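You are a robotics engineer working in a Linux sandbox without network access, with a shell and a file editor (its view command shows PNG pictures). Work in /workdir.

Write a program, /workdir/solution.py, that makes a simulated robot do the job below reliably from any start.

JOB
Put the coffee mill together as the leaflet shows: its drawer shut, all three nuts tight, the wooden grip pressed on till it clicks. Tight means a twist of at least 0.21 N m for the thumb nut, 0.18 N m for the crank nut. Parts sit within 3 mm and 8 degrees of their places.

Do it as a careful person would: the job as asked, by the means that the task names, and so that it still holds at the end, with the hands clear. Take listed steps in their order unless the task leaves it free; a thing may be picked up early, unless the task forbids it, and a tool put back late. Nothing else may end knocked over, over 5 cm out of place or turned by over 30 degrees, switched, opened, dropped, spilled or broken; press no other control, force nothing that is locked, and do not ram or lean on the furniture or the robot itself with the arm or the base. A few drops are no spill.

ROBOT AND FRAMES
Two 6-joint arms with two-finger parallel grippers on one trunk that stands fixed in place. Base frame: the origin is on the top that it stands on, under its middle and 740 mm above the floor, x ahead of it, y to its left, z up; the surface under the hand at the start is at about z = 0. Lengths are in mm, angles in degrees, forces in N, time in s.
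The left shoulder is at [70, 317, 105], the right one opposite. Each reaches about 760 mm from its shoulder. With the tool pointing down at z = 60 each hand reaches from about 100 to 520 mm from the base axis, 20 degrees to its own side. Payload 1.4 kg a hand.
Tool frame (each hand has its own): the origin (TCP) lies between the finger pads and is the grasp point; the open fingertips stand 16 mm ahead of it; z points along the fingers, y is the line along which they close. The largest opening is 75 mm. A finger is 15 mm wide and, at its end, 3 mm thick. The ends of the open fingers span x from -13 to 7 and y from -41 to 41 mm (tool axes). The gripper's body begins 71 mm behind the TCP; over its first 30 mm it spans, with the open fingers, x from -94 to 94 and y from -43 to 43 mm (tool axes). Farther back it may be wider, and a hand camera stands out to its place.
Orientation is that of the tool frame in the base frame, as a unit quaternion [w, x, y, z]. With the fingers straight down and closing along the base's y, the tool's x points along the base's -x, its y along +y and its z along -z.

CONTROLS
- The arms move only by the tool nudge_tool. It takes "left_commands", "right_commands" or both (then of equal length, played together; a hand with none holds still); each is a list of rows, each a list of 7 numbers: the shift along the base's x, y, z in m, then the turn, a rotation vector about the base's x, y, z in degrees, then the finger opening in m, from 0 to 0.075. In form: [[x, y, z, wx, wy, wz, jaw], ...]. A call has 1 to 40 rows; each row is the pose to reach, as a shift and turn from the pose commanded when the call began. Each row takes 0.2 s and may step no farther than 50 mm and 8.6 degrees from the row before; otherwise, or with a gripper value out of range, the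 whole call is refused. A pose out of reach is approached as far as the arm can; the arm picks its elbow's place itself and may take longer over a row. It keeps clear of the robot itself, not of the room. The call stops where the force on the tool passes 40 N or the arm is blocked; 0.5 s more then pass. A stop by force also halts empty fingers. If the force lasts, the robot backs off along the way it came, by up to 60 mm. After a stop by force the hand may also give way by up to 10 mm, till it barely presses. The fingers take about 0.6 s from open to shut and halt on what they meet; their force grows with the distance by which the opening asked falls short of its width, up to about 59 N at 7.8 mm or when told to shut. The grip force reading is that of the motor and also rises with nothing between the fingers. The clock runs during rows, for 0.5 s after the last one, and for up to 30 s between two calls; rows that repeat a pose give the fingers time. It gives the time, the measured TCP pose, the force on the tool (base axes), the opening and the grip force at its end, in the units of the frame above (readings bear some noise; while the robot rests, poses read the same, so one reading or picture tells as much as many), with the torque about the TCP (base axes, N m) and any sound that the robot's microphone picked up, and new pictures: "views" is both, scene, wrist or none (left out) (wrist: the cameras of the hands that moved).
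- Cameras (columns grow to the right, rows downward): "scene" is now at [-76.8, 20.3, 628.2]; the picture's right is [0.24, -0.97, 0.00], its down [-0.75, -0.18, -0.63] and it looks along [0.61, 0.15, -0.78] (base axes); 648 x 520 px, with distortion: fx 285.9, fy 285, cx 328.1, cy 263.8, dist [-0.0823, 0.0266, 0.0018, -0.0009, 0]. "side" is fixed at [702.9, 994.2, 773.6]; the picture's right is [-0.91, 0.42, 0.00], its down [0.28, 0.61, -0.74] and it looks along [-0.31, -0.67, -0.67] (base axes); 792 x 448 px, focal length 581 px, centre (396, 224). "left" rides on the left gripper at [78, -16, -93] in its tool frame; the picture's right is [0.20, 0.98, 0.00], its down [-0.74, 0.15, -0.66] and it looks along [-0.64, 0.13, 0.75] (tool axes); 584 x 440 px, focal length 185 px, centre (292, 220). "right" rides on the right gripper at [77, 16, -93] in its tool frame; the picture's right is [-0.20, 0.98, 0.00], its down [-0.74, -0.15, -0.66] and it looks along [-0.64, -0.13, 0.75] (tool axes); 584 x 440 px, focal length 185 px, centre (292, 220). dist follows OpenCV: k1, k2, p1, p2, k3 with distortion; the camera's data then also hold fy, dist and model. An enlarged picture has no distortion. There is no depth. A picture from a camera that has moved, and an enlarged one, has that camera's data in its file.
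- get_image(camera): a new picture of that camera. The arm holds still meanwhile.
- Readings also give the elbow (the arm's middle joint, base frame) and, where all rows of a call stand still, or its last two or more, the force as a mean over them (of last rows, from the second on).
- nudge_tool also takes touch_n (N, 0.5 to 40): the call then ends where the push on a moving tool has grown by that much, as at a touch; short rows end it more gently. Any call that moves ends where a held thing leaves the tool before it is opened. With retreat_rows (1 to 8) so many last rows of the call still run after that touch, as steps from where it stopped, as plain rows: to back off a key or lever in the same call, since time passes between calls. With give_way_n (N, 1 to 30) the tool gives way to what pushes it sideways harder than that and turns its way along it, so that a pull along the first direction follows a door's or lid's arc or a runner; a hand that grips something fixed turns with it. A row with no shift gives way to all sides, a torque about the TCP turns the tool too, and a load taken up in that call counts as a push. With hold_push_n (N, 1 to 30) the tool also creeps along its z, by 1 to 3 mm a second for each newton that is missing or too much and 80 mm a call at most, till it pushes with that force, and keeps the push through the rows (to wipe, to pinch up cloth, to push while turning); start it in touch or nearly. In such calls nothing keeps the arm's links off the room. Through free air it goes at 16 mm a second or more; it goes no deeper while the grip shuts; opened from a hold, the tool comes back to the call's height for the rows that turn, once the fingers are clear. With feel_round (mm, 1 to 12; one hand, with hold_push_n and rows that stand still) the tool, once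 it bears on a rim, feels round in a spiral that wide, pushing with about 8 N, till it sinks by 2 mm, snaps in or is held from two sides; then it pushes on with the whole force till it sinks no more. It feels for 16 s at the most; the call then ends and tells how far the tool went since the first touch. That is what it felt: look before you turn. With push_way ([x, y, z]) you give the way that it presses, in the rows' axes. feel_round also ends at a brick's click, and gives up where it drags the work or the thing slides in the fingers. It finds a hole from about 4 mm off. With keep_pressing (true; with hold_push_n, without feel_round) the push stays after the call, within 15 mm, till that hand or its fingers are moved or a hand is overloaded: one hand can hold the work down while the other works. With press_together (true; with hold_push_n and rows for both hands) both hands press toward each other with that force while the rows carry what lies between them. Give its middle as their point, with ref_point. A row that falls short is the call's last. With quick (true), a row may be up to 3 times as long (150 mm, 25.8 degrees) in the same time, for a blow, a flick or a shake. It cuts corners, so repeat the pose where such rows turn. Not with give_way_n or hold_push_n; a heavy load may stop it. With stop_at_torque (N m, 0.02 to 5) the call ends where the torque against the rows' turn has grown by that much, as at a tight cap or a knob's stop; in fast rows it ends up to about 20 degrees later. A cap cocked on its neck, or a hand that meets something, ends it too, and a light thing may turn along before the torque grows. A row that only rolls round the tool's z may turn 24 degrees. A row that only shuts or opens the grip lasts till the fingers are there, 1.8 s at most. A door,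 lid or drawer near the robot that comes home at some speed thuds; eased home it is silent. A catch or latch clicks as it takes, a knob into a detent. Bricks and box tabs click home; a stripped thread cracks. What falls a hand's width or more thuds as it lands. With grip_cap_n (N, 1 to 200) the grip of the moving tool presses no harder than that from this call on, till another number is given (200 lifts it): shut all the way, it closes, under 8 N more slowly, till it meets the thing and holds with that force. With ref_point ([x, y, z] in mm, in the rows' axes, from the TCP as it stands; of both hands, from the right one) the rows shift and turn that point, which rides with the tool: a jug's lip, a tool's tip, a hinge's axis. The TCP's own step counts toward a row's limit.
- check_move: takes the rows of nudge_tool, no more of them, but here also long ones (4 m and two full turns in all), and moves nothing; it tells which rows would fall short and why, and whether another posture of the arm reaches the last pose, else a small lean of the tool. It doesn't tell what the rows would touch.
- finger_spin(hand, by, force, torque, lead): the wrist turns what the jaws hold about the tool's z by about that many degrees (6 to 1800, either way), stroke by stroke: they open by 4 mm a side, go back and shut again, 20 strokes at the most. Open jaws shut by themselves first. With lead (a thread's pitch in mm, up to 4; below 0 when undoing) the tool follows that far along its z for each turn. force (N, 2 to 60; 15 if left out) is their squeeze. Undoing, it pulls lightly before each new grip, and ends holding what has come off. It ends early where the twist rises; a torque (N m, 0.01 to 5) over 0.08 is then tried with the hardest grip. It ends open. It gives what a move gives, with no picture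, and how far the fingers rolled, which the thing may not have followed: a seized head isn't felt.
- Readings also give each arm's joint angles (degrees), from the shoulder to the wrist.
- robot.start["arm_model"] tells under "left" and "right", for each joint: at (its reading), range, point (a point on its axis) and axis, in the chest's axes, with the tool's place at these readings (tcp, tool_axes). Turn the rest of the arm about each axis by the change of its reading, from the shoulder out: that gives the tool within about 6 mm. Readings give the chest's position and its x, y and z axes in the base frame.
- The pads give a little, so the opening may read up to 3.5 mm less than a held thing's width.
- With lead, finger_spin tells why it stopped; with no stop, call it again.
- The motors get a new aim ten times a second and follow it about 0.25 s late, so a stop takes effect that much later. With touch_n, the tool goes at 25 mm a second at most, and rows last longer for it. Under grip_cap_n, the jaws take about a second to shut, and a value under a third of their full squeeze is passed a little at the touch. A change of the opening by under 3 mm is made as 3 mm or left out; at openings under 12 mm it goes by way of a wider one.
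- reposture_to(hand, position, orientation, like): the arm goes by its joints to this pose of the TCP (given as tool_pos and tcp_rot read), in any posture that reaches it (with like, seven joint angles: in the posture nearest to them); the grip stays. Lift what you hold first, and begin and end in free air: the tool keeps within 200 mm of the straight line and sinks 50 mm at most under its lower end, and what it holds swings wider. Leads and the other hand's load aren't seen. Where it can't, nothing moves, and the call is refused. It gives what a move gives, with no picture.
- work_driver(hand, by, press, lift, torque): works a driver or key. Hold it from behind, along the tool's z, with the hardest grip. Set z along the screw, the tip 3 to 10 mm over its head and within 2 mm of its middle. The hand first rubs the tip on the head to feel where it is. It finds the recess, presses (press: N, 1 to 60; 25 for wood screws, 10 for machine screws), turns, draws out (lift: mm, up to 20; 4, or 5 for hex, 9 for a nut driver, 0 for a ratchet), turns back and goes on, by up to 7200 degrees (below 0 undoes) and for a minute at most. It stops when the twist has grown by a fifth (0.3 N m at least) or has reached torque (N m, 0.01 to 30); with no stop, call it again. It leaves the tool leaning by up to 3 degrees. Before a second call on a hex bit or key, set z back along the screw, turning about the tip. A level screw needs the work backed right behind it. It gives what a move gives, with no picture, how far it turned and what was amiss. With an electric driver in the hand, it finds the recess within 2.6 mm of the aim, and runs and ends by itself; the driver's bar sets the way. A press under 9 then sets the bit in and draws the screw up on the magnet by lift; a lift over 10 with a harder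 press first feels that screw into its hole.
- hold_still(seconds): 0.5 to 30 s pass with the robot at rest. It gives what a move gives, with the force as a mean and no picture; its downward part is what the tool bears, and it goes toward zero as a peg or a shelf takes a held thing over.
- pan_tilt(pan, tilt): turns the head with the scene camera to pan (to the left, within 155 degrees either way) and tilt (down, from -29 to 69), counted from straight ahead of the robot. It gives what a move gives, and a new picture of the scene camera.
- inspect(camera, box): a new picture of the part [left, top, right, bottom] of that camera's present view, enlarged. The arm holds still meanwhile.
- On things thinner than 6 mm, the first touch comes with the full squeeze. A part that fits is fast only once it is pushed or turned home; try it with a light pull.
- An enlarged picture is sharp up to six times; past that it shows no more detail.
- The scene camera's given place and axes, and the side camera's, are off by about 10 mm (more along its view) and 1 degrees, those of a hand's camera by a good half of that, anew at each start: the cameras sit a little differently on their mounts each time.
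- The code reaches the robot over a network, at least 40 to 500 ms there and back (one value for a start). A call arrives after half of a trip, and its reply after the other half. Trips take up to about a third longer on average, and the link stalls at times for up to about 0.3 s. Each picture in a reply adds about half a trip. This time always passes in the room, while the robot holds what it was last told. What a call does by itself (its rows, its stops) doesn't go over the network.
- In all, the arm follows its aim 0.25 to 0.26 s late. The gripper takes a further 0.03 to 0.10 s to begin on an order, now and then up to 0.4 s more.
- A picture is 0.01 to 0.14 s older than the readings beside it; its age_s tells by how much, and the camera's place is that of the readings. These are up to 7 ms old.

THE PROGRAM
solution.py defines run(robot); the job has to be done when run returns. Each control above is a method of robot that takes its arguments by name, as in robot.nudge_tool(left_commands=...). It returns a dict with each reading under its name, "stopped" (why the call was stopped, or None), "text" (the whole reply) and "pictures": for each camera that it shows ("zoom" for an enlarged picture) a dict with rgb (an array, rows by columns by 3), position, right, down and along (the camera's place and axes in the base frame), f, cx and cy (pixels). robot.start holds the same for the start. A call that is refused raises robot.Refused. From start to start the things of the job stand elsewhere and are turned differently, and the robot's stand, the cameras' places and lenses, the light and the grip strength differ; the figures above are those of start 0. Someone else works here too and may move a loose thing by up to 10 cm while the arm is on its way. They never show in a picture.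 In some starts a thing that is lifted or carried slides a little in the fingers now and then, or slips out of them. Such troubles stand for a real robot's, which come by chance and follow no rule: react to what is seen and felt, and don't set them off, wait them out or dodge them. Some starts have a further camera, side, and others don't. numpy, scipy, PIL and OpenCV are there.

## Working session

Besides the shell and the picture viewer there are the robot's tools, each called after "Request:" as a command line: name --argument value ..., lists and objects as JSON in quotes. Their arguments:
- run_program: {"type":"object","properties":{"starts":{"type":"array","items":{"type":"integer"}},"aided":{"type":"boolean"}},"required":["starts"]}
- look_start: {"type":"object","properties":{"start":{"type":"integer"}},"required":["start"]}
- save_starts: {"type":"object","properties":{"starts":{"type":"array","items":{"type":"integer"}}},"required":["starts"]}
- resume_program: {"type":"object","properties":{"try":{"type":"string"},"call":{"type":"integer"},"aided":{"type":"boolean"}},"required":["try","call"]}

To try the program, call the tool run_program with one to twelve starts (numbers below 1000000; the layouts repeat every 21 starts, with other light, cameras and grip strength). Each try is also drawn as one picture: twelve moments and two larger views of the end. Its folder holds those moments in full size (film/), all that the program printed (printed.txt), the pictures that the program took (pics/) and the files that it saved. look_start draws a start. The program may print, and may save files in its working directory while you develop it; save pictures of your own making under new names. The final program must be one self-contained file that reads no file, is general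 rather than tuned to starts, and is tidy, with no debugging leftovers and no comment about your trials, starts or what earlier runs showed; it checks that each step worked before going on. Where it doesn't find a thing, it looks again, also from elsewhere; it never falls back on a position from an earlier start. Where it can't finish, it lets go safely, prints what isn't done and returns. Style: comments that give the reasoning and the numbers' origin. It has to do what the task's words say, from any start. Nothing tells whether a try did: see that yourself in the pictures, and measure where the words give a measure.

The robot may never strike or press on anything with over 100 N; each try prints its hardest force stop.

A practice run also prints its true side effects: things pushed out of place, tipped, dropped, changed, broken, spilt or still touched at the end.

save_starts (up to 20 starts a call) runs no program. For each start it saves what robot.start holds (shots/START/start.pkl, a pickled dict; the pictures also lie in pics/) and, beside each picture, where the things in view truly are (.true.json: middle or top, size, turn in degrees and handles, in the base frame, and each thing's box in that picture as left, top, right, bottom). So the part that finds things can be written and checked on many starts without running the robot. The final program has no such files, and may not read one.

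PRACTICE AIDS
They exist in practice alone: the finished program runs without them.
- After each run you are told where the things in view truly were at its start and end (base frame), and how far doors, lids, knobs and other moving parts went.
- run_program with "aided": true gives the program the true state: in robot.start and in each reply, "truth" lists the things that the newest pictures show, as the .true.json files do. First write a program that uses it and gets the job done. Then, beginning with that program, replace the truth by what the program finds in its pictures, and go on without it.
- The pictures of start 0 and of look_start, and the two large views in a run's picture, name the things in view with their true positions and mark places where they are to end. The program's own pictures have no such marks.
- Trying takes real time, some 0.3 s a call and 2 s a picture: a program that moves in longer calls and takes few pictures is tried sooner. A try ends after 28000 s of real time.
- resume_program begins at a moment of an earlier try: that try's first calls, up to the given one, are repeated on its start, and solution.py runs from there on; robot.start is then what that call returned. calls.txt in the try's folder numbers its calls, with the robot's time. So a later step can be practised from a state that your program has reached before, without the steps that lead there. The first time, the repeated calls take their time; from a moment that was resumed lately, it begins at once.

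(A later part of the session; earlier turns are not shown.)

Request:
run_program --starts '[64,73,76,78,68,70,71,80,65,67,69,84]' --aided true

```text
start 64: the program ran to its end; ended at 1394 s after 851 calls; force stops 0; side effects: none; picture: runs/038_start64/film.png
truly, at the start (base frame, mm): mill case middle [428.0, 193.0, 55.0], turned -46.0 degrees; grounds drawer middle [436.0, 442.0, 22.0], turned -102.0 degrees; outer burr middle [166.0, 411.0, 11.0], turned 13.0 degrees; steel spindle middle [292.0, 121.0, 81.0], turned -147.0 degrees; thrust washer middle [334.0, -91.0, 4.0], turned -59.0 degrees; cone burr middle [138.0, 272.0, 11.0], turned 168.0 degrees; spindle sleeve middle [335.0, 46.0, 14.0], turned -52.0 degrees; red hopper middle [602.0, 323.0, 29.0], turned 51.0 degrees; hopper cover middle [549.0, 577.0, 8.0], turned 82.0 degrees; notched grind ring middle [220.0, 180.0, 6.0], turned -48.0 degrees; lock ring middle [154.0, 194.0, 4.0], turned 61.0 degrees; crank arm middle [276.0, 363.0, 14.0], turned 82.0 degrees; thumb nut middle [355.0, -50.0, 8.0], turned 131.0 degrees; thumb nut middle [217.0, 34.0, 8.0], turned 117.0 degrees; crank nut middle [449.0, -92.0, 10.0], turned -72.0 degrees; wooden crank grip middle [240.0, 263.0, 13.0], turned -167.0 degrees
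truly, at the end (base frame, mm): mill case middle [378.0, 171.0, 55.0], turned -108.0 degrees; grounds drawer middle [364.0, 175.0, 36.0], turned -108.0 degrees; outer burr middle [385.0, 169.0, 92.0], turned -168.0 degrees; steel spindle middle [387.0, 168.0, 136.0], turned -128.0 degrees; thrust washer middle [386.0, 169.0, 89.0], turned 9.0 degrees; cone burr middle [386.0, 168.0, 104.0], turned 59.0 degrees; spindle sleeve middle [387.0, 168.0, 129.0], turned -63.0 degrees; red hopper middle [386.0, 168.0, 118.0], turned 72.0 degrees; hopper cover middle [387.0, 168.0, 150.0], turned 20.0 degrees; notched grind ring middle [388.0, 168.0, 164.0], turned 10.0 degrees; lock ring middle [387.0, 168.0, 174.0], turned 131.0 degrees; crank arm middle [417.0, 149.0, 191.0], turned -32.0 degrees; thumb nut middle [367.0, 112.0, 102.0], turned 100.0 degrees; thumb nut middle [404.0, 226.0, 102.0], turned 94.0 degrees; crank nut middle [388.0, 167.0, 202.0], turned 79.0 degrees; wooden crank grip middle [447.0, 130.0, 206.0], turned -162.0 degrees
Trouble: the cone burr isn't where it was

start 73: the program ran to its end; ended at 1454 s after 871 calls; force stops 0; side effects: none; picture: runs/038_start73/film.png
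truly, at the start (base frame, mm): mill case middle [331.0, 238.0, 55.0], turned -151.0 degrees; grounds drawer middle [452.0, 366.0, 22.0], turned -120.0 degrees; outer burr middle [374.0, 457.0, 11.0], turned -118.0 degrees; steel spindle middle [327.0, 37.0, 81.0], turned -131.0 degrees; thrust washer middle [34.0, 183.0, 4.0], turned 69.0 degrees; cone burr middle [249.0, 115.0, 11.0], turned 30.0 degrees; spindle sleeve middle [194.0, 55.0, 14.0], turned 26.0 degrees; red hopper middle [567.0, 468.0, 29.0], turned -128.0 degrees; hopper cover middle [630.0, 394.0, 8.0], turned -103.0 degrees; notched grind ring middle [289.0, -111.0, 6.0], turned -103.0 degrees; lock ring middle [238.0, -34.0, 4.0], turned -98.0 degrees; crank arm middle [458.0, 521.0, 14.0], turned 48.0 degrees; thumb nut middle [214.0, 158.0, 8.0], turned -53.0 degrees; thumb nut middle [100.0, -46.0, 8.0], turned 7.0 degrees; crank nut middle [132.0, 24.0, 10.0], turned 110.0 degrees; wooden crank grip middle [216.0, 318.0, 13.0], turned -49.0 degrees
truly, at the end (base frame, mm): mill case middle [321.0, 254.0, 55.0], turned -154.0 degrees; grounds drawer middle [314.0, 266.0, 36.0], turned -154.0 degrees; outer burr middle [325.0, 246.0, 92.0], turned -153.0 degrees; steel spindle middle [324.0, 245.0, 136.0], turned -132.0 degrees; thrust washer middle [325.0, 246.0, 89.0], turned 150.0 degrees; cone burr middle [324.0, 246.0, 104.0], turned -11.0 degrees; spindle sleeve middle [324.0, 246.0, 129.0], turned 0.0 degrees; red hopper middle [324.0, 245.0, 118.0], turned -153.0 degrees; hopper cover middle [323.0, 245.0, 150.0], turned 158.0 degrees; notched grind ring middle [324.0, 244.0, 164.0], turned -127.0 degrees; lock ring middle [323.0, 244.0, 174.0], turned -123.0 degrees; crank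 arm middle [301.0, 217.0, 191.0], turned -129.0 degrees; thumb nut middle [378.0, 273.0, 102.0], turned 41.0 degrees; thumb nut middle [271.0, 220.0, 102.0], turned 122.0 degrees; crank nut middle [323.0, 244.0, 202.0], turned -86.0 degrees; wooden crank grip middle [279.0, 189.0, 206.0], turned 105.0 degrees
Trouble: the arm would meet the robot
Trouble: the arm would meet the robot
Trouble: the thumb nut has been moved

start 76: the program ran to its end; ended at 1307 s after 786 calls; force stops 0; side effects: none; picture: runs/038_start76/film.png
truly, at the start (base frame, mm): mill case middle [348.0, 288.0, 55.0], turned -135.0 degrees; grounds drawer middle [540.0, 315.0, 22.0], turned -132.0 degrees; outer burr middle [339.0, 437.0, 11.0], turned -32.0 degrees; steel spindle middle [253.0, 190.0, 81.0], turned -139.0 degrees; thrust washer middle [408.0, 84.0, 4.0], turned -47.0 degrees; cone burr middle [442.0, 199.0, 11.0], turned 55.0 degrees; spindle sleeve middle [296.0, 40.0, 14.0], turned -130.0 degrees; red hopper middle [562.0, 491.0, 29.0], turned 4.0 degrees; hopper cover middle [232.0, 568.0, 8.0], turned 107.0 degrees; notched grind ring middle [340.0, -47.0, 6.0], turned 134.0 degrees; lock ring middle [131.0, 128.0, 4.0], turned 63.0 degrees; crank arm middle [217.0, 332.0, 14.0], turned -108.0 degrees; thumb nut middle [139.0, -9.0, 8.0], turned -131.0 degrees; thumb nut middle [419.0, 154.0, 8.0], turned 62.0 degrees; crank nut middle [306.0, 131.0, 10.0], turned -130.0 degrees; wooden crank grip middle [145.0, 230.0, 13.0], turned -35.0 degrees
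truly, at the end (base frame, mm): mill case middle [352.0, 281.0, 55.0], turned -131.0 degrees; grounds drawer middle [340.0, 289.0, 36.0], turned -131.0 degrees; outer burr middle [358.0, 275.0, 92.0], turned -73.0 degrees; steel spindle middle [359.0, 274.0, 136.0], turned -134.0 degrees; thrust washer middle [358.0, 274.0, 89.0], turned -36.0 degrees; cone burr middle [358.0, 274.0, 104.0], turned 10.0 degrees; spindle sleeve middle [359.0, 275.0, 129.0], turned -110.0 degrees; red hopper middle [358.0, 274.0, 118.0], turned 49.0 degrees; hopper cover middle [359.0, 275.0, 150.0], turned 50.0 degrees; notched grind ring middle [360.0, 274.0, 164.0], turned -160.0 degrees; lock ring middle [361.0, 274.0, 174.0], turned -174.0 degrees; crank arm middle [387.0, 251.0, 191.0], turned -41.0 degrees; thumb nut middle [397.0, 321.0, 102.0], turned -7.0 degrees; thumb nut middle [318.0, 230.0, 102.0], turned 47.0 degrees; crank nut middle [361.0, 273.0, 202.0], turned 62.0 degrees; wooden crank grip middle [414.0, 228.0, 207.0], turned 179.0 degrees
Trouble: stopped in row 6 (left hand): the held thing left the tool; the commanded pose is now the measured one
Trouble: stopped in row 6 (left hand): the held thing left the tool; the commanded pose is now the measured one
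Trouble: stopped in row 6 (left hand): the held thing left the tool; the commanded pose is now the measured one
Trouble: the arm would meet the robot
Trouble: the arm would meet the robot
Trouble: the arm would meet the robot
Trouble: the arm would meet the robot
Trouble: there is no free path
Trouble: there is no free path
FAILED there is no free path
The left hand couldn't be cleared: there is no free path

start 78: the program ran to its end; ended at 1421 s after 790 calls; force stops 7, the hardest at 55 N; side effects: none; picture: runs/038_start78/film.png
truly, at the start (base frame, mm): mill case middle [375.0, -270.0, 55.0], turned 50.0 degrees; grounds drawer middle [521.0, -329.0, 22.0], turned 146.0 degrees; outer burr middle [737.0, -454.0, 11.0], turned -69.0 degrees; steel spindle middle [205.0, -142.0, 81.0], turned 124.0 degrees; thrust washer middle [151.0, -195.0, 4.0], turned 105.0 degrees; cone burr middle [75.0, -164.0, 11.0], turned -3.0 degrees; spindle sleeve middle [17.0, -140.0, 14.0], turned 143.0 degrees; red hopper middle [476.0, -463.0, 29.0], turned 138.0 degrees; hopper cover middle [638.0, -252.0, 8.0], turned 49.0 degrees; notched grind ring middle [431.0, -133.0, 6.0], turned -109.0 degrees; lock ring middle [371.0, -109.0, 4.0], turned -135.0 degrees; crank arm middle [580.0, -101.0, 14.0], turned -31.0 degrees; thumb nut middle [267.0, 15.0, 8.0], turned -103.0 degrees; thumb nut middle [137.0, -268.0, 8.0], turned 39.0 degrees; crank nut middle [489.0, -46.0, 10.0], turned -143.0 degrees; wooden crank grip middle [128.0, -36.0, 13.0], turned -152.0 degrees
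truly, at the end (base frame, mm): mill case middle [375.0, -270.0, 55.0], turned 50.0 degrees; grounds drawer middle [521.0, -329.0, 22.0], turned 146.0 degrees; outer burr middle [737.0, -454.0, 11.0], turned -69.0 degrees; steel spindle middle [205.0, -142.0, 81.0], turned 124.0 degrees; thrust washer middle [151.0, -195.0, 4.0], turned 105.0 degrees; cone burr middle [75.0, -164.0, 11.0], turned -3.0 degrees; spindle sleeve middle [17.0, -140.0, 14.0], turned 143.0 degrees; red hopper middle [476.0, -463.0, 29.0], turned 138.0 degrees; hopper cover middle [638.0, -252.0, 8.0], turned 49.0 degrees; notched grind ring middle [431.0, -133.0, 6.0], turned -109.0 degrees; lock ring middle [371.0, -109.0, 4.0], turned -135.0 degrees; crank arm middle [580.0, -101.0, 14.0], turned -31.0 degrees; thumb nut middle [267.0, 15.0, 8.0], turned -103.0 degrees; thumb nut middle [137.0, -268.0, 8.0], turned 39.0 degrees; crank nut middle [489.0, -46.0, 10.0], turned -143.0 degrees; wooden crank grip middle [128.0, -36.0, 13.0], turned -152.0 degrees
Trouble: not found: outer burr
Trouble: not found: outer burr
Trouble: not found: outer burr
Trouble: not found: outer burr
Trouble: the arm couldn't follow
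Trouble: not found: outer burr
FAILED not found: outer burr

start 68: the program ran to its end; ended at 1595 s after 878 calls; force stops 0; side effects: none; picture: runs/038_start68/film.png
truly, at the start (base frame, mm): mill case middle [495.0, -50.0, 55.0], turned 180.0 degrees; grounds drawer middle [667.0, 10.0, 22.0], turned 104.0 degrees; outer burr middle [498.0, 63.0, 11.0], turned -177.0 degrees; steel spindle middle [301.0, -45.0, 81.0], turned 177.0 degrees; thrust washer middle [341.0, 225.0, 4.0], turned -130.0 degrees; cone burr middle [305.0, -177.0, 11.0], turned 115.0 degrees; spindle sleeve middle [428.0, 59.0, 14.0], turned 29.0 degrees; red hopper middle [696.0, -147.0, 29.0], turned 172.0 degrees; hopper cover middle [599.0, 160.0, 8.0], turned 115.0 degrees; notched grind ring middle [355.0, 47.0, 6.0], turned 39.0 degrees; lock ring middle [164.0, -46.0, 4.0], turned -69.0 degrees; crank arm middle [461.0, 180.0, 14.0], turned 82.0 degrees; thumb nut middle [176.0, -100.0, 8.0], turned -75.0 degrees; thumb nut middle [417.0, -200.0, 8.0], turned 0.0 degrees; crank nut middle [198.0, 59.0, 10.0], turned 60.0 degrees; wooden crank grip middle [112.0, -168.0, 13.0], turned 125.0 degrees
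truly, at the end (base frame, mm): mill case middle [396.0, -87.0, 55.0], turned 127.0 degrees; grounds drawer middle [408.0, -79.0, 36.0], turned 127.0 degrees; outer burr middle [389.0, -92.0, 92.0], turned -174.0 degrees; steel spindle middle [390.0, -90.0, 136.0], turned 155.0 degrees; thrust washer middle [390.0, -92.0, 89.0], turned -113.0 degrees; cone burr middle [389.0, -90.0, 104.0], turned 162.0 degrees; spindle sleeve middle [390.0, -90.0, 129.0], turned 62.0 degrees; red hopper middle [388.0, -91.0, 118.0], turned 127.0 degrees; hopper cover middle [389.0, -90.0, 150.0], turned 105.0 degrees; notched grind ring middle [390.0, -89.0, 164.0], turned 86.0 degrees; lock ring middle [390.0, -89.0, 174.0], turned -32.0 degrees; crank arm middle [403.0, -56.0, 191.0], turned 68.0 degrees; thumb nut middle [353.0, -44.0, 102.0], turned -41.0 degrees; thumb nut middle [426.0, -140.0, 102.0], turned 30.0 degrees; crank nut middle [390.0, -88.0, 202.0], turned -129.0 degrees; wooden crank grip middle [416.0, -23.0, 205.0], turned 156.0 degrees
Trouble: stopped in row 6 (right hand): the held thing left the tool; the commanded pose is now the measured one
Trouble: stopped in row 6 (right hand): the held thing left the tool; the commanded pose is now the measured one
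Trouble: the arm would meet the robot
Trouble: the fingers meet something
Trouble: the fingers missed the crank arm
Trouble: the fingers missed the crank arm
Trouble: the fingers missed the crank arm
Trouble: the fingers missed the crank arm
Trouble: the fingers missed the crank arm
FAILED the fingers missed the crank arm

start 70: the program ran to its end; ended at 1257 s after 743 calls; force stops 0; side effects: none; picture: runs/038_start70/film.png
truly, at the start (base frame, mm): mill case middle [395.0, 175.0, 55.0], turned -140.0 degrees; grounds drawer middle [643.0, 490.0, 22.0], turned 24.0 degrees; outer burr middle [370.0, 315.0, 11.0], turned -133.0 degrees; steel spindle middle [317.0, 53.0, 81.0], turned -150.0 degrees; thrust washer middle [271.0, 246.0, 4.0], turned -33.0 degrees; cone burr middle [506.0, 77.0, 11.0], turned -84.0 degrees; spindle sleeve middle [202.0, 64.0, 14.0], turned -77.0 degrees; red hopper middle [537.0, 348.0, 29.0], turned -162.0 degrees; hopper cover middle [375.0, 437.0, 8.0], turned -72.0 degrees; notched grind ring middle [165.0, -76.0, 6.0], turned -120.0 degrees; lock ring middle [297.0, -57.0, 4.0], turned -68.0 degrees; crank arm middle [194.0, 274.0, 14.0], turned 57.0 degrees; thumb nut middle [429.0, -144.0, 8.0], turned 15.0 degrees; thumb nut middle [276.0, 357.0, 8.0], turned 168.0 degrees; crank nut middle [181.0, 142.0, 10.0], turned -148.0 degrees; wooden crank grip middle [442.0, 54.0, 13.0], turned 138.0 degrees
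truly, at the end (base frame, mm): mill case middle [365.0, 148.0, 55.0], turned -127.0 degrees; grounds drawer middle [354.0, 157.0, 36.0], turned -126.0 degrees; outer burr middle [371.0, 143.0, 92.0], turned -127.0 degrees; steel spindle middle [371.0, 142.0, 136.0], turned 166.0 degrees; thrust washer middle [371.0, 143.0, 89.0], turned -152.0 degrees; cone burr middle [372.0, 143.0, 104.0], turned 146.0 degrees; spindle sleeve middle [372.0, 142.0, 129.0], turned -118.0 degrees; red hopper middle [372.0, 142.0, 118.0], turned -126.0 degrees; hopper cover middle [372.0, 142.0, 150.0], turned 162.0 degrees; notched grind ring middle [371.0, 141.0, 164.0], turned -154.0 degrees; lock ring middle [372.0, 141.0, 174.0], turned -118.0 degrees; crank arm middle [367.0, 107.0, 191.0], turned -98.0 degrees; thumb nut middle [408.0, 191.0, 102.0], turned -28.0 degrees; thumb nut middle [336.0, 95.0, 102.0], turned 135.0 degrees; crank nut middle [371.0, 141.0, 202.0], turned -124.0 degrees; wooden crank grip middle [362.0, 71.0, 206.0], turned 172.0 degrees
Trouble: the arm would meet the robot
Trouble: the arm would meet the robot
Trouble: the fingers lost the crank nut

start 71: the program ran to its end; ended at 1432 s after 884 calls; force stops 0; side effects: none; picture: runs/038_start71/film.png
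truly, at the start (base frame, mm): mill case middle [365.0, 121.0, 55.0], turned 21.0 degrees; grounds drawer middle [501.0, 230.0, 22.0], turned -141.0 degrees; outer burr middle [488.0, 360.0, 11.0], turned -44.0 degrees; steel spindle middle [332.0, -49.0, 81.0], turned -135.0 degrees; thrust washer middle [335.0, 314.0, 4.0], turned -102.0 degrees; cone burr middle [197.0, 152.0, 11.0], turned -93.0 degrees; spindle sleeve middle [239.0, 182.0, 14.0], turned 39.0 degrees; red hopper middle [592.0, 80.0, 29.0], turned -118.0 degrees; hopper cover middle [270.0, 344.0, 8.0], turned 142.0 degrees; notched grind ring middle [251.0, -89.0, 6.0], turned 0.0 degrees; lock ring middle [183.0, -191.0, 4.0], turned 46.0 degrees; crank arm middle [447.0, 437.0, 14.0], turned -83.0 degrees; thumb nut middle [353.0, -132.0, 8.0], turned 39.0 degrees; thumb nut middle [414.0, -90.0, 8.0], turned 34.0 degrees; crank nut middle [117.0, 15.0, 10.0], turned 167.0 degrees; wooden crank grip middle [508.0, -10.0, 13.0], turned 90.0 degrees
truly, at the end (base frame, mm): mill case middle [357.0, 175.0, 55.0], turned 82.0 degrees; grounds drawer middle [371.0, 173.0, 36.0], turned 82.0 degrees; outer burr middle [349.0, 176.0, 92.0], turned -98.0 degrees; steel spindle middle [350.0, 176.0, 136.0], turned -100.0 degrees; thrust washer middle [350.0, 176.0, 89.0], turned -128.0 degrees; cone burr middle [349.0, 175.0, 104.0], turned -120.0 degrees; spindle sleeve middle [349.0, 176.0, 129.0], turned 32.0 degrees; red hopper middle [350.0, 176.0, 118.0], turned -99.0 degrees; hopper cover middle [351.0, 176.0, 150.0], turned 150.0 degrees; notched grind ring middle [351.0, 176.0, 164.0], turned 40.0 degrees; lock ring middle [351.0, 176.0, 174.0], turned 117.0 degrees; crank arm middle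 [386.0, 174.0, 191.0], turned -3.0 degrees; thumb nut middle [340.0, 116.0, 102.0], turned 52.0 degrees; thumb nut middle [358.0, 235.0, 102.0], turned 30.0 degrees; crank nut middle [351.0, 176.0, 202.0], turned 12.0 degrees; wooden crank grip middle [421.0, 172.0, 206.0], turned -115.0 degrees

start 80: the program ran to its end; ended at 1000 s after 776 calls; force stops 0; side effects: none; picture: runs/038_start80/film.png
truly, at the start (base frame, mm): mill case middle [383.0, 112.0, 55.0], turned -135.0 degrees; grounds drawer middle [315.0, 375.0, 22.0], turned -156.0 degrees; outer burr middle [663.0, 298.0, 11.0], turned 171.0 degrees; steel spindle middle [303.0, -44.0, 81.0], turned -147.0 degrees; thrust washer middle [222.0, 139.0, 4.0], turned -20.0 degrees; cone burr middle [329.0, -118.0, 11.0], turned 124.0 degrees; spindle sleeve middle [133.0, -2.0, 14.0], turned -58.0 degrees; red hopper middle [493.0, 212.0, 29.0], turned -34.0 degrees; hopper cover middle [529.0, 486.0, 8.0], turned -70.0 degrees; notched grind ring middle [345.0, 244.0, 6.0], turned 58.0 degrees; lock ring middle [410.0, -266.0, 4.0], turned 63.0 degrees; crank arm middle [590.0, 292.0, 14.0], turned 137.0 degrees; thumb nut middle [203.0, -48.0, 8.0], turned 152.0 degrees; thumb nut middle [214.0, 236.0, 8.0], turned -146.0 degrees; crank nut middle [495.0, -58.0, 10.0], turned -68.0 degrees; wooden crank grip middle [395.0, -55.0, 13.0], turned -148.0 degrees
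truly, at the end (base frame, mm): mill case middle [383.0, 112.0, 55.0], turned -135.0 degrees; grounds drawer middle [374.0, 123.0, 36.0], turned -135.0 degrees; outer burr middle [389.0, 106.0, 96.0], turned 163.0 degrees; steel spindle middle [499.0, 4.0, 10.0], turned -136.0 degrees; thrust washer middle [495.0, 8.0, 9.0], turned -130.0 degrees; cone burr middle [479.0, 24.0, 11.0], turned -135.0 degrees; spindle sleeve middle [462.0, 42.0, 11.0], turned 49.0 degrees; red hopper middle [381.0, 413.0, 29.0], turned 58.0 degrees; hopper cover middle [529.0, 486.0, 8.0], turned -70.0 degrees; notched grind ring middle [345.0, 244.0, 6.0], turned 58.0 degrees; lock ring middle [410.0, -266.0, 4.0], turned 63.0 degrees; crank arm middle [590.0, 292.0, 14.0], turned 137.0 degrees; thumb nut middle [203.0, -48.0, 8.0], turned 152.0 degrees; thumb nut middle [214.0, 236.0, 8.0], turned -146.0 degrees; crank nut middle [495.0, -58.0, 10.0], turned -68.0 degrees; wooden crank grip middle [396.0, -58.0, 13.0], turned -80.0 degrees
Trouble: the sleeve sticks on its way
Trouble: the hopper doesn't go on
Trouble: the hopper doesn't go on
Trouble: the hopper doesn't go on
Trouble: the hopper doesn't go on
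Trouble: the hopper sticks on its way
Trouble: the hopper sticks on its way
FAILED the hopper sticks on its way

start 65: the program ran to its end; ended at 818 s after 591 calls; force stops 0; side effects: mill hopper is still touched; picture: runs/038_start65/film.png
truly, at the start (base frame, mm): mill case middle [402.0, 71.0, 55.0], turned -177.0 degrees; grounds drawer middle [702.0, 110.0, 22.0], turned -66.0 degrees; outer burr middle [382.0, 298.0, 11.0], turned -168.0 degrees; steel spindle middle [206.0, -1.0, 81.0], turned 143.0 degrees; thrust washer middle [254.0, 171.0, 4.0], turned 23.0 degrees; cone burr middle [246.0, 301.0, 11.0], turned -80.0 degrees; spindle sleeve middle [377.0, -93.0, 14.0], turned 180.0 degrees; red hopper middle [589.0, -25.0, 29.0], turned 150.0 degrees; hopper cover middle [733.0, -40.0, 8.0], turned 177.0 degrees; notched grind ring middle [289.0, -137.0, 6.0], turned -75.0 degrees; lock ring middle [242.0, 79.0, 4.0], turned -148.0 degrees; crank arm middle [498.0, 212.0, 14.0], turned -151.0 degrees; thumb nut middle [97.0, 132.0, 8.0], turned -16.0 degrees; thumb nut middle [393.0, 220.0, 8.0], turned -179.0 degrees; crank nut middle [162.0, 78.0, 10.0], turned 168.0 degrees; wooden crank grip middle [266.0, -80.0, 13.0], turned -167.0 degrees
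truly, at the end (base frame, mm): mill case middle [399.0, 96.0, 55.0], turned -105.0 degrees; grounds drawer middle [385.0, 101.0, 36.0], turned -105.0 degrees; outer burr middle [407.0, 95.0, 99.0], turned 63.0 degrees; steel spindle middle [514.0, 70.0, 10.0], turned 10.0 degrees; thrust washer middle [522.0, 39.0, 10.0], turned -159.0 degrees; cone burr middle [526.0, 22.0, 11.0], turned 15.0 degrees; spindle sleeve middle [405.0, 95.0, 131.0], turned 177.0 degrees; red hopper middle [408.0, 95.0, 233.0], turned -106.0 degrees; hopper cover middle [733.0, -40.0, 8.0], turned 177.0 degrees; notched grind ring middle [289.0, -137.0, 6.0], turned -75.0 degrees; lock ring middle [242.0, 79.0, 4.0], turned -148.0 degrees; crank arm middle [498.0, 212.0, 14.0], turned -151.0 degrees; thumb nut middle [97.0, 132.0, 8.0], turned -16.0 degrees; thumb nut middle [487.0, 327.0, 8.0], turned -164.0 degrees; crank nut middle [162.0, 78.0, 10.0], turned 168.0 degrees; wooden crank grip middle [267.0, -82.0, 13.0], turned -99.0 degrees
Trouble: stopped in row 7 (right hand): the arm was blocked (forearm on something outside); the commanded pose is now the measured one
Trouble: the sleeve sticks on its way
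Trouble: the hopper doesn't go on
Trouble: the hopper sticks on its way
Trouble: the hopper sticks on its way
Trouble: the hopper sticks on its way
Trouble: the hopper sticks on its way
Trouble: the hopper sticks on its way
FAILED the hopper sticks on its way
The left hand couldn't be cleared: there is no room for the hopper

start 67: the program ran to its end; ended at 1294 s after 731 calls; force stops 0; side effects: none; picture: runs/038_start67/film.png
truly, at the start (base frame, mm): mill case middle [394.0, -4.0, 55.0], turned 174.0 degrees; grounds drawer middle [543.0, 97.0, 22.0], turned -179.0 degrees; outer burr middle [582.0, 200.0, 11.0], turned -170.0 degrees; steel spindle middle [205.0, -73.0, 81.0], turned -179.0 degrees; thrust washer middle [286.0, -125.0, 4.0], turned 162.0 degrees; cone burr middle [139.0, -15.0, 11.0], turned 51.0 degrees; spindle sleeve middle [370.0, 109.0, 14.0], turned -57.0 degrees; red hopper middle [594.0, -140.0, 29.0], turned 173.0 degrees; hopper cover middle [731.0, -59.0, 8.0], turned 7.0 degrees; notched grind ring middle [263.0, 11.0, 6.0], turned 91.0 degrees; lock ring middle [170.0, -240.0, 4.0], turned -85.0 degrees; crank arm middle [720.0, 83.0, 14.0], turned 141.0 degrees; thumb nut middle [456.0, 176.0, 8.0], turned 157.0 degrees; thumb nut middle [318.0, 203.0, 8.0], turned 25.0 degrees; crank nut middle [143.0, -103.0, 10.0], turned 87.0 degrees; wooden crank grip middle [279.0, -293.0, 13.0], turned -5.0 degrees
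truly, at the end (base frame, mm): mill case middle [400.0, -8.0, 55.0], turned 126.0 degrees; grounds drawer middle [412.0, 0.0, 36.0], turned 126.0 degrees; outer burr middle [394.0, -12.0, 92.0], turned 126.0 degrees; steel spindle middle [393.0, -11.0, 136.0], turned -149.0 degrees; cone burr middle [393.0, -12.0, 104.0], turned -16.0 degrees; spindle sleeve middle [393.0, -11.0, 129.0], turned -68.0 degrees; red hopper middle [394.0, -12.0, 118.0], turned 126.0 degrees; hopper cover middle [393.0, -11.0, 150.0], turned 26.0 degrees; notched grind ring middle [394.0, -11.0, 164.0], turned 108.0 degrees; lock ring middle [394.0, -11.0, 174.0], turned 7.0 degrees; crank arm middle [374.0, 18.0, 191.0], turned 123.0 degrees; thumb nut middle [359.0, 36.0, 102.0], turned 109.0 degrees; thumb nut middle [429.0, -61.0, 102.0], turned 13.0 degrees; crank nut middle [393.0, -10.0, 202.0], turned -104.0 degrees; wooden crank grip middle [354.0, 48.0, 206.0], turned -179.0 degrees; spindle block middle [205.0, -73.0, 13.0], turned -179.0 degrees
Trouble: the fingers missed the drawer

start 69: the program ran to its end; ended at 1584 s after 847 calls; force stops 0; side effects: none; picture: runs/038_start69/film.png
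truly, at the start (base frame, mm): mill case middle [428.0, -22.0, 55.0], turned 177.0 degrees; grounds drawer middle [463.0, 232.0, 22.0], turned 59.0 degrees; outer burr middle [742.0, 110.0, 11.0], turned 2.0 degrees; steel spindle middle [251.0, 39.0, 81.0], turned -151.0 degrees; thrust washer middle [238.0, -110.0, 4.0], turned -134.0 degrees; cone burr middle [154.0, 236.0, 11.0], turned 154.0 degrees; spindle sleeve middle [289.0, -101.0, 14.0], turned 100.0 degrees; red hopper middle [654.0, -111.0, 29.0], turned -157.0 degrees; hopper cover middle [581.0, 1.0, 8.0], turned 88.0 degrees; notched grind ring middle [283.0, 125.0, 6.0], turned -68.0 degrees; lock ring middle [70.0, -84.0, 4.0], turned -102.0 degrees; crank arm middle [614.0, 226.0, 14.0], turned -162.0 degrees; thumb nut middle [435.0, 104.0, 8.0], turned 13.0 degrees; thumb nut middle [307.0, 195.0, 8.0], turned 133.0 degrees; crank nut middle [568.0, 85.0, 10.0], turned 163.0 degrees; wooden crank grip middle [139.0, -51.0, 13.0], turned 65.0 degrees
truly, at the end (base frame, mm): mill case middle [372.0, -93.0, 55.0], turned 128.0 degrees; grounds drawer middle [384.0, -84.0, 36.0], turned 128.0 degrees; outer burr middle [366.0, -98.0, 92.0], turned -52.0 degrees; steel spindle middle [365.0, -96.0, 136.0], turned -144.0 degrees; thrust washer middle [366.0, -97.0, 89.0], turned -177.0 degrees; cone burr middle [365.0, -97.0, 104.0], turned 74.0 degrees; spindle sleeve middle [366.0, -96.0, 129.0], turned 113.0 degrees; red hopper middle [366.0, -97.0, 118.0], turned -52.0 degrees; hopper cover middle [365.0, -96.0, 150.0], turned 56.0 degrees; notched grind ring middle [366.0, -96.0, 164.0], turned -86.0 degrees; lock ring middle [365.0, -96.0, 174.0], turned 168.0 degrees; crank arm middle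 [344.0, -69.0, 191.0], turned 128.0 degrees; thumb nut middle [328.0, -51.0, 102.0], turned -25.0 degrees; thumb nut middle [403.0, -145.0, 102.0], turned 138.0 degrees; crank nut middle [365.0, -95.0, 202.0], turned -40.0 degrees; wooden crank grip middle [322.0, -40.0, 206.0], turned 139.0 degrees
Trouble: the fingers missed the drawer
Trouble: there is no free path
Trouble: there is no free path
Trouble: there is no free path
Trouble: there is no free path
Trouble: there is no free path

start 84: the program ran to its end; ended at 1473 s after 870 calls; force stops 0; side effects: none; picture: runs/038_start84/film.png
truly, at the start (base frame, mm): mill case middle [239.0, 362.0, 55.0], turned 117.0 degrees; grounds drawer middle [466.0, 395.0, 22.0], turned 44.0 degrees; outer burr middle [359.0, 520.0, 11.0], turned 119.0 degrees; steel spindle middle [468.0, 95.0, 81.0], turned -155.0 degrees; thrust washer middle [386.0, -47.0, 4.0], turned -94.0 degrees; cone burr middle [302.0, 76.0, 11.0], turned -43.0 degrees; spindle sleeve middle [301.0, 9.0, 14.0], turned 38.0 degrees; red hopper middle [612.0, 335.0, 29.0], turned -125.0 degrees; hopper cover middle [421.0, 269.0, 8.0], turned 24.0 degrees; notched grind ring middle [402.0, 165.0, 6.0], turned -106.0 degrees; lock ring middle [242.0, -20.0, 4.0], turned 123.0 degrees; crank arm middle [426.0, 609.0, 14.0], turned 11.0 degrees; thumb nut middle [286.0, 165.0, 8.0], turned 51.0 degrees; thumb nut middle [365.0, -146.0, 8.0], turned -68.0 degrees; crank nut middle [131.0, 175.0, 10.0], turned -128.0 degrees; wooden crank grip middle [168.0, 77.0, 13.0], turned 32.0 degrees
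truly, at the end (base frame, mm): mill case middle [180.0, 416.0, 55.0], turned 136.0 degrees; grounds drawer middle [189.0, 427.0, 36.0], turned 136.0 degrees; outer burr middle [174.0, 410.0, 92.0], turned -164.0 degrees; steel spindle middle [175.0, 410.0, 136.0], turned -78.0 degrees; thrust washer middle [174.0, 410.0, 89.0], turned -34.0 degrees; cone burr middle [174.0, 410.0, 104.0], turned 15.0 degrees; spindle sleeve middle [174.0, 410.0, 129.0], turned 125.0 degrees; red hopper middle [173.0, 410.0, 118.0], turned -44.0 degrees; hopper cover middle [174.0, 410.0, 150.0], turned 68.0 degrees; notched grind ring middle [175.0, 410.0, 164.0], turned -49.0 degrees; lock ring middle [175.0, 411.0, 174.0], turned -108.0 degrees; crank arm middle [208.0, 421.0, 191.0], turned 18.0 degrees; thumb nut middle [217.0, 368.0, 102.0], turned 43.0 degrees; thumb nut middle [131.0, 452.0, 102.0], turned -23.0 degrees; crank nut middle [175.0, 411.0, 202.0], turned 58.0 degrees; wooden crank grip middle [242.0, 432.0, 206.0], turned -137.0 degrees
Trouble: the drawer isn't home
Trouble: the outer burr has been moved
Trouble: the fingers missed the crank arm
Trouble: the fingers missed the crank arm
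Trouble: the fingers missed the crank arm
Trouble: the fingers missed the crank arm
Trouble: the fingers missed the crank arm
Trouble: the fingers missed the crank arm
FAILED the fingers missed the crank arm
```

```bash
cd /workdir; for s in 64 73 76 78 68 70 71 80 65 67 69 84; do echo "=== $s"; grep -h "TROUBLE\|FAILED\|CRASH\|ALL DONE\|FINISHED\|click\|thud\|crack" runs/038_start$s/log.txt | grep -v "would meet the robot \['[a-z_', ]*begin" | sed "s/; the commanded pose is now the measured one//; s/\"[a-z]* joints allow[^\"]*\"//" | cut -c1-210; done
```

```text
=== 64
  TROUBLE #256 327s the cone burr isn't where it was ['fit', 'put_on', 'fetch', 'shift', 'w', 'rake', 'approach']
ALL DONE #845 1388s
FINISHED #851 1393s rss 252 cpu 92 real 2558
=== 73
  TROUBLE #340 467s the arm would meet the robot ['fit', 'put_on', 'fetch', 'shift', 'w', 'take_thing', 'come_in', 'line', 'glide', 'play']
  TROUBLE #372 506s the arm would meet the robot ['fit', 'put_on', 'fetch', 'w', 'take_thing', 'come_in', 'line', 'glide', 'play']
  TROUBLE #501 689s the thumb nut has been moved ['fasten_thumb_nut', 'fasten', 'put_on', 'fetch', 'w', 'take_thing', 'approach']
ALL DONE #865 1447s
FINISHED #871 1454s rss 274 cpu 165 real 2502
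=== 76
  TROUBLE #483 836s stopped in row 6 (left hand): the held thing left the tool ['fit', 'put_on', 'fetch', 'w', 'take_thing', 'line', 'glide', 'play']
  TROUBLE #583 990s stopped in row 6 (left hand): the held thing left the tool ['fasten_crank_nut', 'fasten', 'put_on', 'fetch', 'w', 'take_thing', 'line', 'glide', 'play']
  TROUBLE #600 1008s stopped in row 6 (left hand): the held thing left the tool ['fasten_crank_nut', 'fasten', 'put_on', 'fetch', 'w', 'take_thing', 'line', 'glide', 'play']
  TROUBLE #706 1227s the arm would meet the robot ['fit_grip', 'put_on', 'fetch', 'shift', 'w', 'take_thing', 'come_in', 'line', 'glide', 'play']
  TROUBLE #737 1250s the arm would meet the robot ['fit_grip', 'put_on', 'fetch', 'shift', 'w', 'rake', 'approach', 'travel', 'follow', 'glide', 'play']
  TROUBLE #776 1301s there is no free path ['fit_grip', 'begin', 'park', 'travel']
  TROUBLE #781 1303s there is no free path ['fit_grip', 'begin', 'park', 'travel']
FAILED #781 1303s there is no free path
FINISHED #786 1307s rss 190 cpu 98 real 2505
=== 78
  TROUBLE #148 276s not found: outer burr ['survey', 'w', 'find_all']
  TROUBLE #277 508s not found: outer burr ['survey', 'w', 'find_all']
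  TROUBLE #413 750s not found: outer burr ['survey', 'w', 'find_all']
  TROUBLE #543 970s not found: outer burr ['survey', 'w', 'find_all']
  TROUBLE #639 1139s the arm couldn't follow ['survey', 'w', 'find_all', 'park', 'travel', 'follow', 'glide', 'play']
  TROUBLE #785 1415s not found: outer burr ['survey', 'w', 'find_all']
FAILED #785 1415s not found: outer burr
FINISHED #790 1420s rss 253 cpu 159 real 1586
=== 68
  TROUBLE #495 923s stopped in row 6 (right hand): the held thing left the tool ['fit', 'put_on', 'fetch', 'w', 'take_thing', 'line', 'glide', 'play']
  TROUBLE #674 1294s stopped in row 6 (right hand): the held thing left the tool ['fasten_crank_nut', 'fasten', 'w', 'screw', 'play']
  TROUBLE #708 1347s the arm would meet the robot ['fit_grip', 'put_on', 'fetch', 'w', 'take_thing', 'come_in', 'line', 'glide', 'play']
  TROUBLE #804 1494s the fingers meet something ['point_crank', 'w', 'swing_crank', 'w', 'reach_crank', 'come_in']
  TROUBLE #821 1518s the fingers missed the crank arm ['point_crank', 'w', 'swing_crank', 'close_on']
  TROUBLE #833 1536s the fingers missed the crank arm ['point_crank', 'w', 'swing_crank', 'close_on']
  TROUBLE #845 1554s the fingers missed the crank arm ['point_crank', 'w', 'swing_crank', 'close_on']
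  TROUBLE #860 1574s the fingers missed the crank arm ['point_crank', 'w', 'swing_crank', 'close_on']
  TROUBLE #872 1588s the fingers missed the crank arm ['point_crank', 'w', 'swing_crank', 'close_on']
FAILED #872 1588s the fingers missed the crank arm
FINISHED #878 1594s rss 187 cpu 100 real 2839
=== 70
  TROUBLE #215 293s the arm would meet the robot ['fit', 'put_on', 'fetch', 'w', 'take_thing', 'approach', 'travel', 'follow', 'glide', 'play']
  TROUBLE #220 297s the arm would meet the robot ['fit', 'put_on', 'fetch', 'w', 'take_thing', 'approach', 'travel', 'follow', 'glide', 'play']
  TROUBLE #636 1072s the fingers lost the crank nut ['fasten_crank_nut', 'fasten', 'w', 'screw']
ALL DONE #737 1250s
FINISHED #743 1257s rss 218 cpu 77 real 2400
=== 71
ALL DONE #878 1425s
FINISHED #884 1432s rss 234 cpu 85 real 2600
=== 80
  TROUBLE #238 316s the sleeve sticks on its way ['fit', 'put_on', 'w', 'feel_in']
   !! #260 340s nudge_tool None [, 'heard: thud']
  TROUBLE #362 476s the hopper doesn't go on ['fit', 'put_on', 'w', 'feel_in']
  TROUBLE #456 593s the hopper doesn't go on ['fit', 'put_on', 'w', 'feel_in']
  TROUBLE #549 711s the hopper doesn't go on ['fit', 'put_on', 'w', 'feel_in']
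  TROUBLE #646 834s the hopper doesn't go on ['fit', 'put_on', 'w', 'feel_in']
  TROUBLE #745 962s the hopper sticks on its way ['fit', 'put_on', 'w', 'feel_in']
  TROUBLE #764 982s the hopper sticks on its way ['fit', 'put_on', 'w', 'feel_in']
FAILED #764 982s the hopper sticks on its way
FINISHED #776 1000s rss 226 cpu 47 real 1389
=== 65
  TROUBLE #221 338s stopped in row 7 (right hand): the arm was blocked (forearm on something outside) ['fit', 'put_on', 'fetch', 'w', 'take_thing', 'approach', 'travel', 'follow', 'glide', 'play']
  TROUBLE #319 481s the sleeve sticks on its way ['fit', 'put_on', 'w', 'feel_in']
  TROUBLE #423 622s the hopper doesn't go on ['fit', 'put_on', 'w', 'feel_in']
   !! #515 739s nudge_tool None [, 'heard: thud', 'hardest press of base, trunk or arm so far: 43 N', 'stops so far: 1']
  TROUBLE #515 739s the hopper sticks on its way ['fit', 'put_on', 'w', 'feel_in']
  TROUBLE #533 758s the hopper sticks on its way ['fit', 'put_on', 'w', 'feel_in']
  TROUBLE #553 779s the hopper sticks on its way ['fit', 'put_on', 'w', 'feel_in']
  TROUBLE #569 796s the hopper sticks on its way ['fit', 'put_on', 'w', 'feel_in']
  TROUBLE #586 814s the hopper sticks on its way ['fit', 'put_on', 'w', 'feel_in']
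FAILED #586 814s the hopper sticks on its way
FINISHED #591 818s rss 213 cpu 60 real 1309
=== 67
  TROUBLE #85 111s the fingers missed the drawer ['insert_drawer', 'fetch', 'w', 'take_thing', 'close_on']
ALL DONE #725 1283s
FINISHED #731 1294s rss 190 cpu 82 real 2242
=== 69
  TROUBLE #104 168s the fingers missed the drawer ['insert_drawer', 'fetch', 'w', 'take_thing', 'close_on']
  TROUBLE #273 452s there is no free path ['fit', 'put_on', 'fetch', 'w', 'take_thing', 'begin', 'park', 'travel']
  TROUBLE #278 456s there is no free path ['fit', 'put_on', 'fetch', 'w', 'take_thing', 'begin', 'park', 'travel']
  TROUBLE #282 460s there is no free path ['fit', 'put_on', 'fetch', 'w', 'take_thing', 'begin', 'park', 'travel']
  TROUBLE #286 463s there is no free path ['fit', 'put_on', 'fetch', 'w', 'take_thing', 'begin', 'park', 'travel']
  TROUBLE #290 466s there is no free path ['fit', 'put_on', 'fetch', 'w', 'take_thing', 'begin', 'park', 'travel']
ALL DONE #841 1576s
FINISHED #847 1583s rss 192 cpu 87 real 2627
=== 84
  TROUBLE #111 139s the drawer isn't home ['shut_drawer']
  TROUBLE #146 170s the outer burr has been moved ['fit', 'put_on', 'fetch', 'w', 'take_thing', 'approach']
  TROUBLE #802 1395s the fingers missed the crank arm ['point_crank', 'w', 'swing_crank', 'close_on']
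  TROUBLE #814 1408s the fingers missed the crank arm ['point_crank', 'w', 'swing_crank', 'close_on']
  TROUBLE #826 1421s the fingers missed the crank arm ['point_crank', 'w', 'swing_crank', 'close_on']
  TROUBLE #839 1435s the fingers missed the crank arm ['point_crank', 'w', 'swing_crank', 'close_on']
  TROUBLE #851 1448s the fingers missed the crank arm ['point_crank', 'w', 'swing_crank', 'close_on']
  TROUBLE #864 1462s the fingers missed the crank arm ['point_crank', 'w', 'swing_crank', 'close_on']
FAILED #864 1462s the fingers missed the crank arm
FINISHED #870 1473s rss 221 cpu 74 real 2884
```

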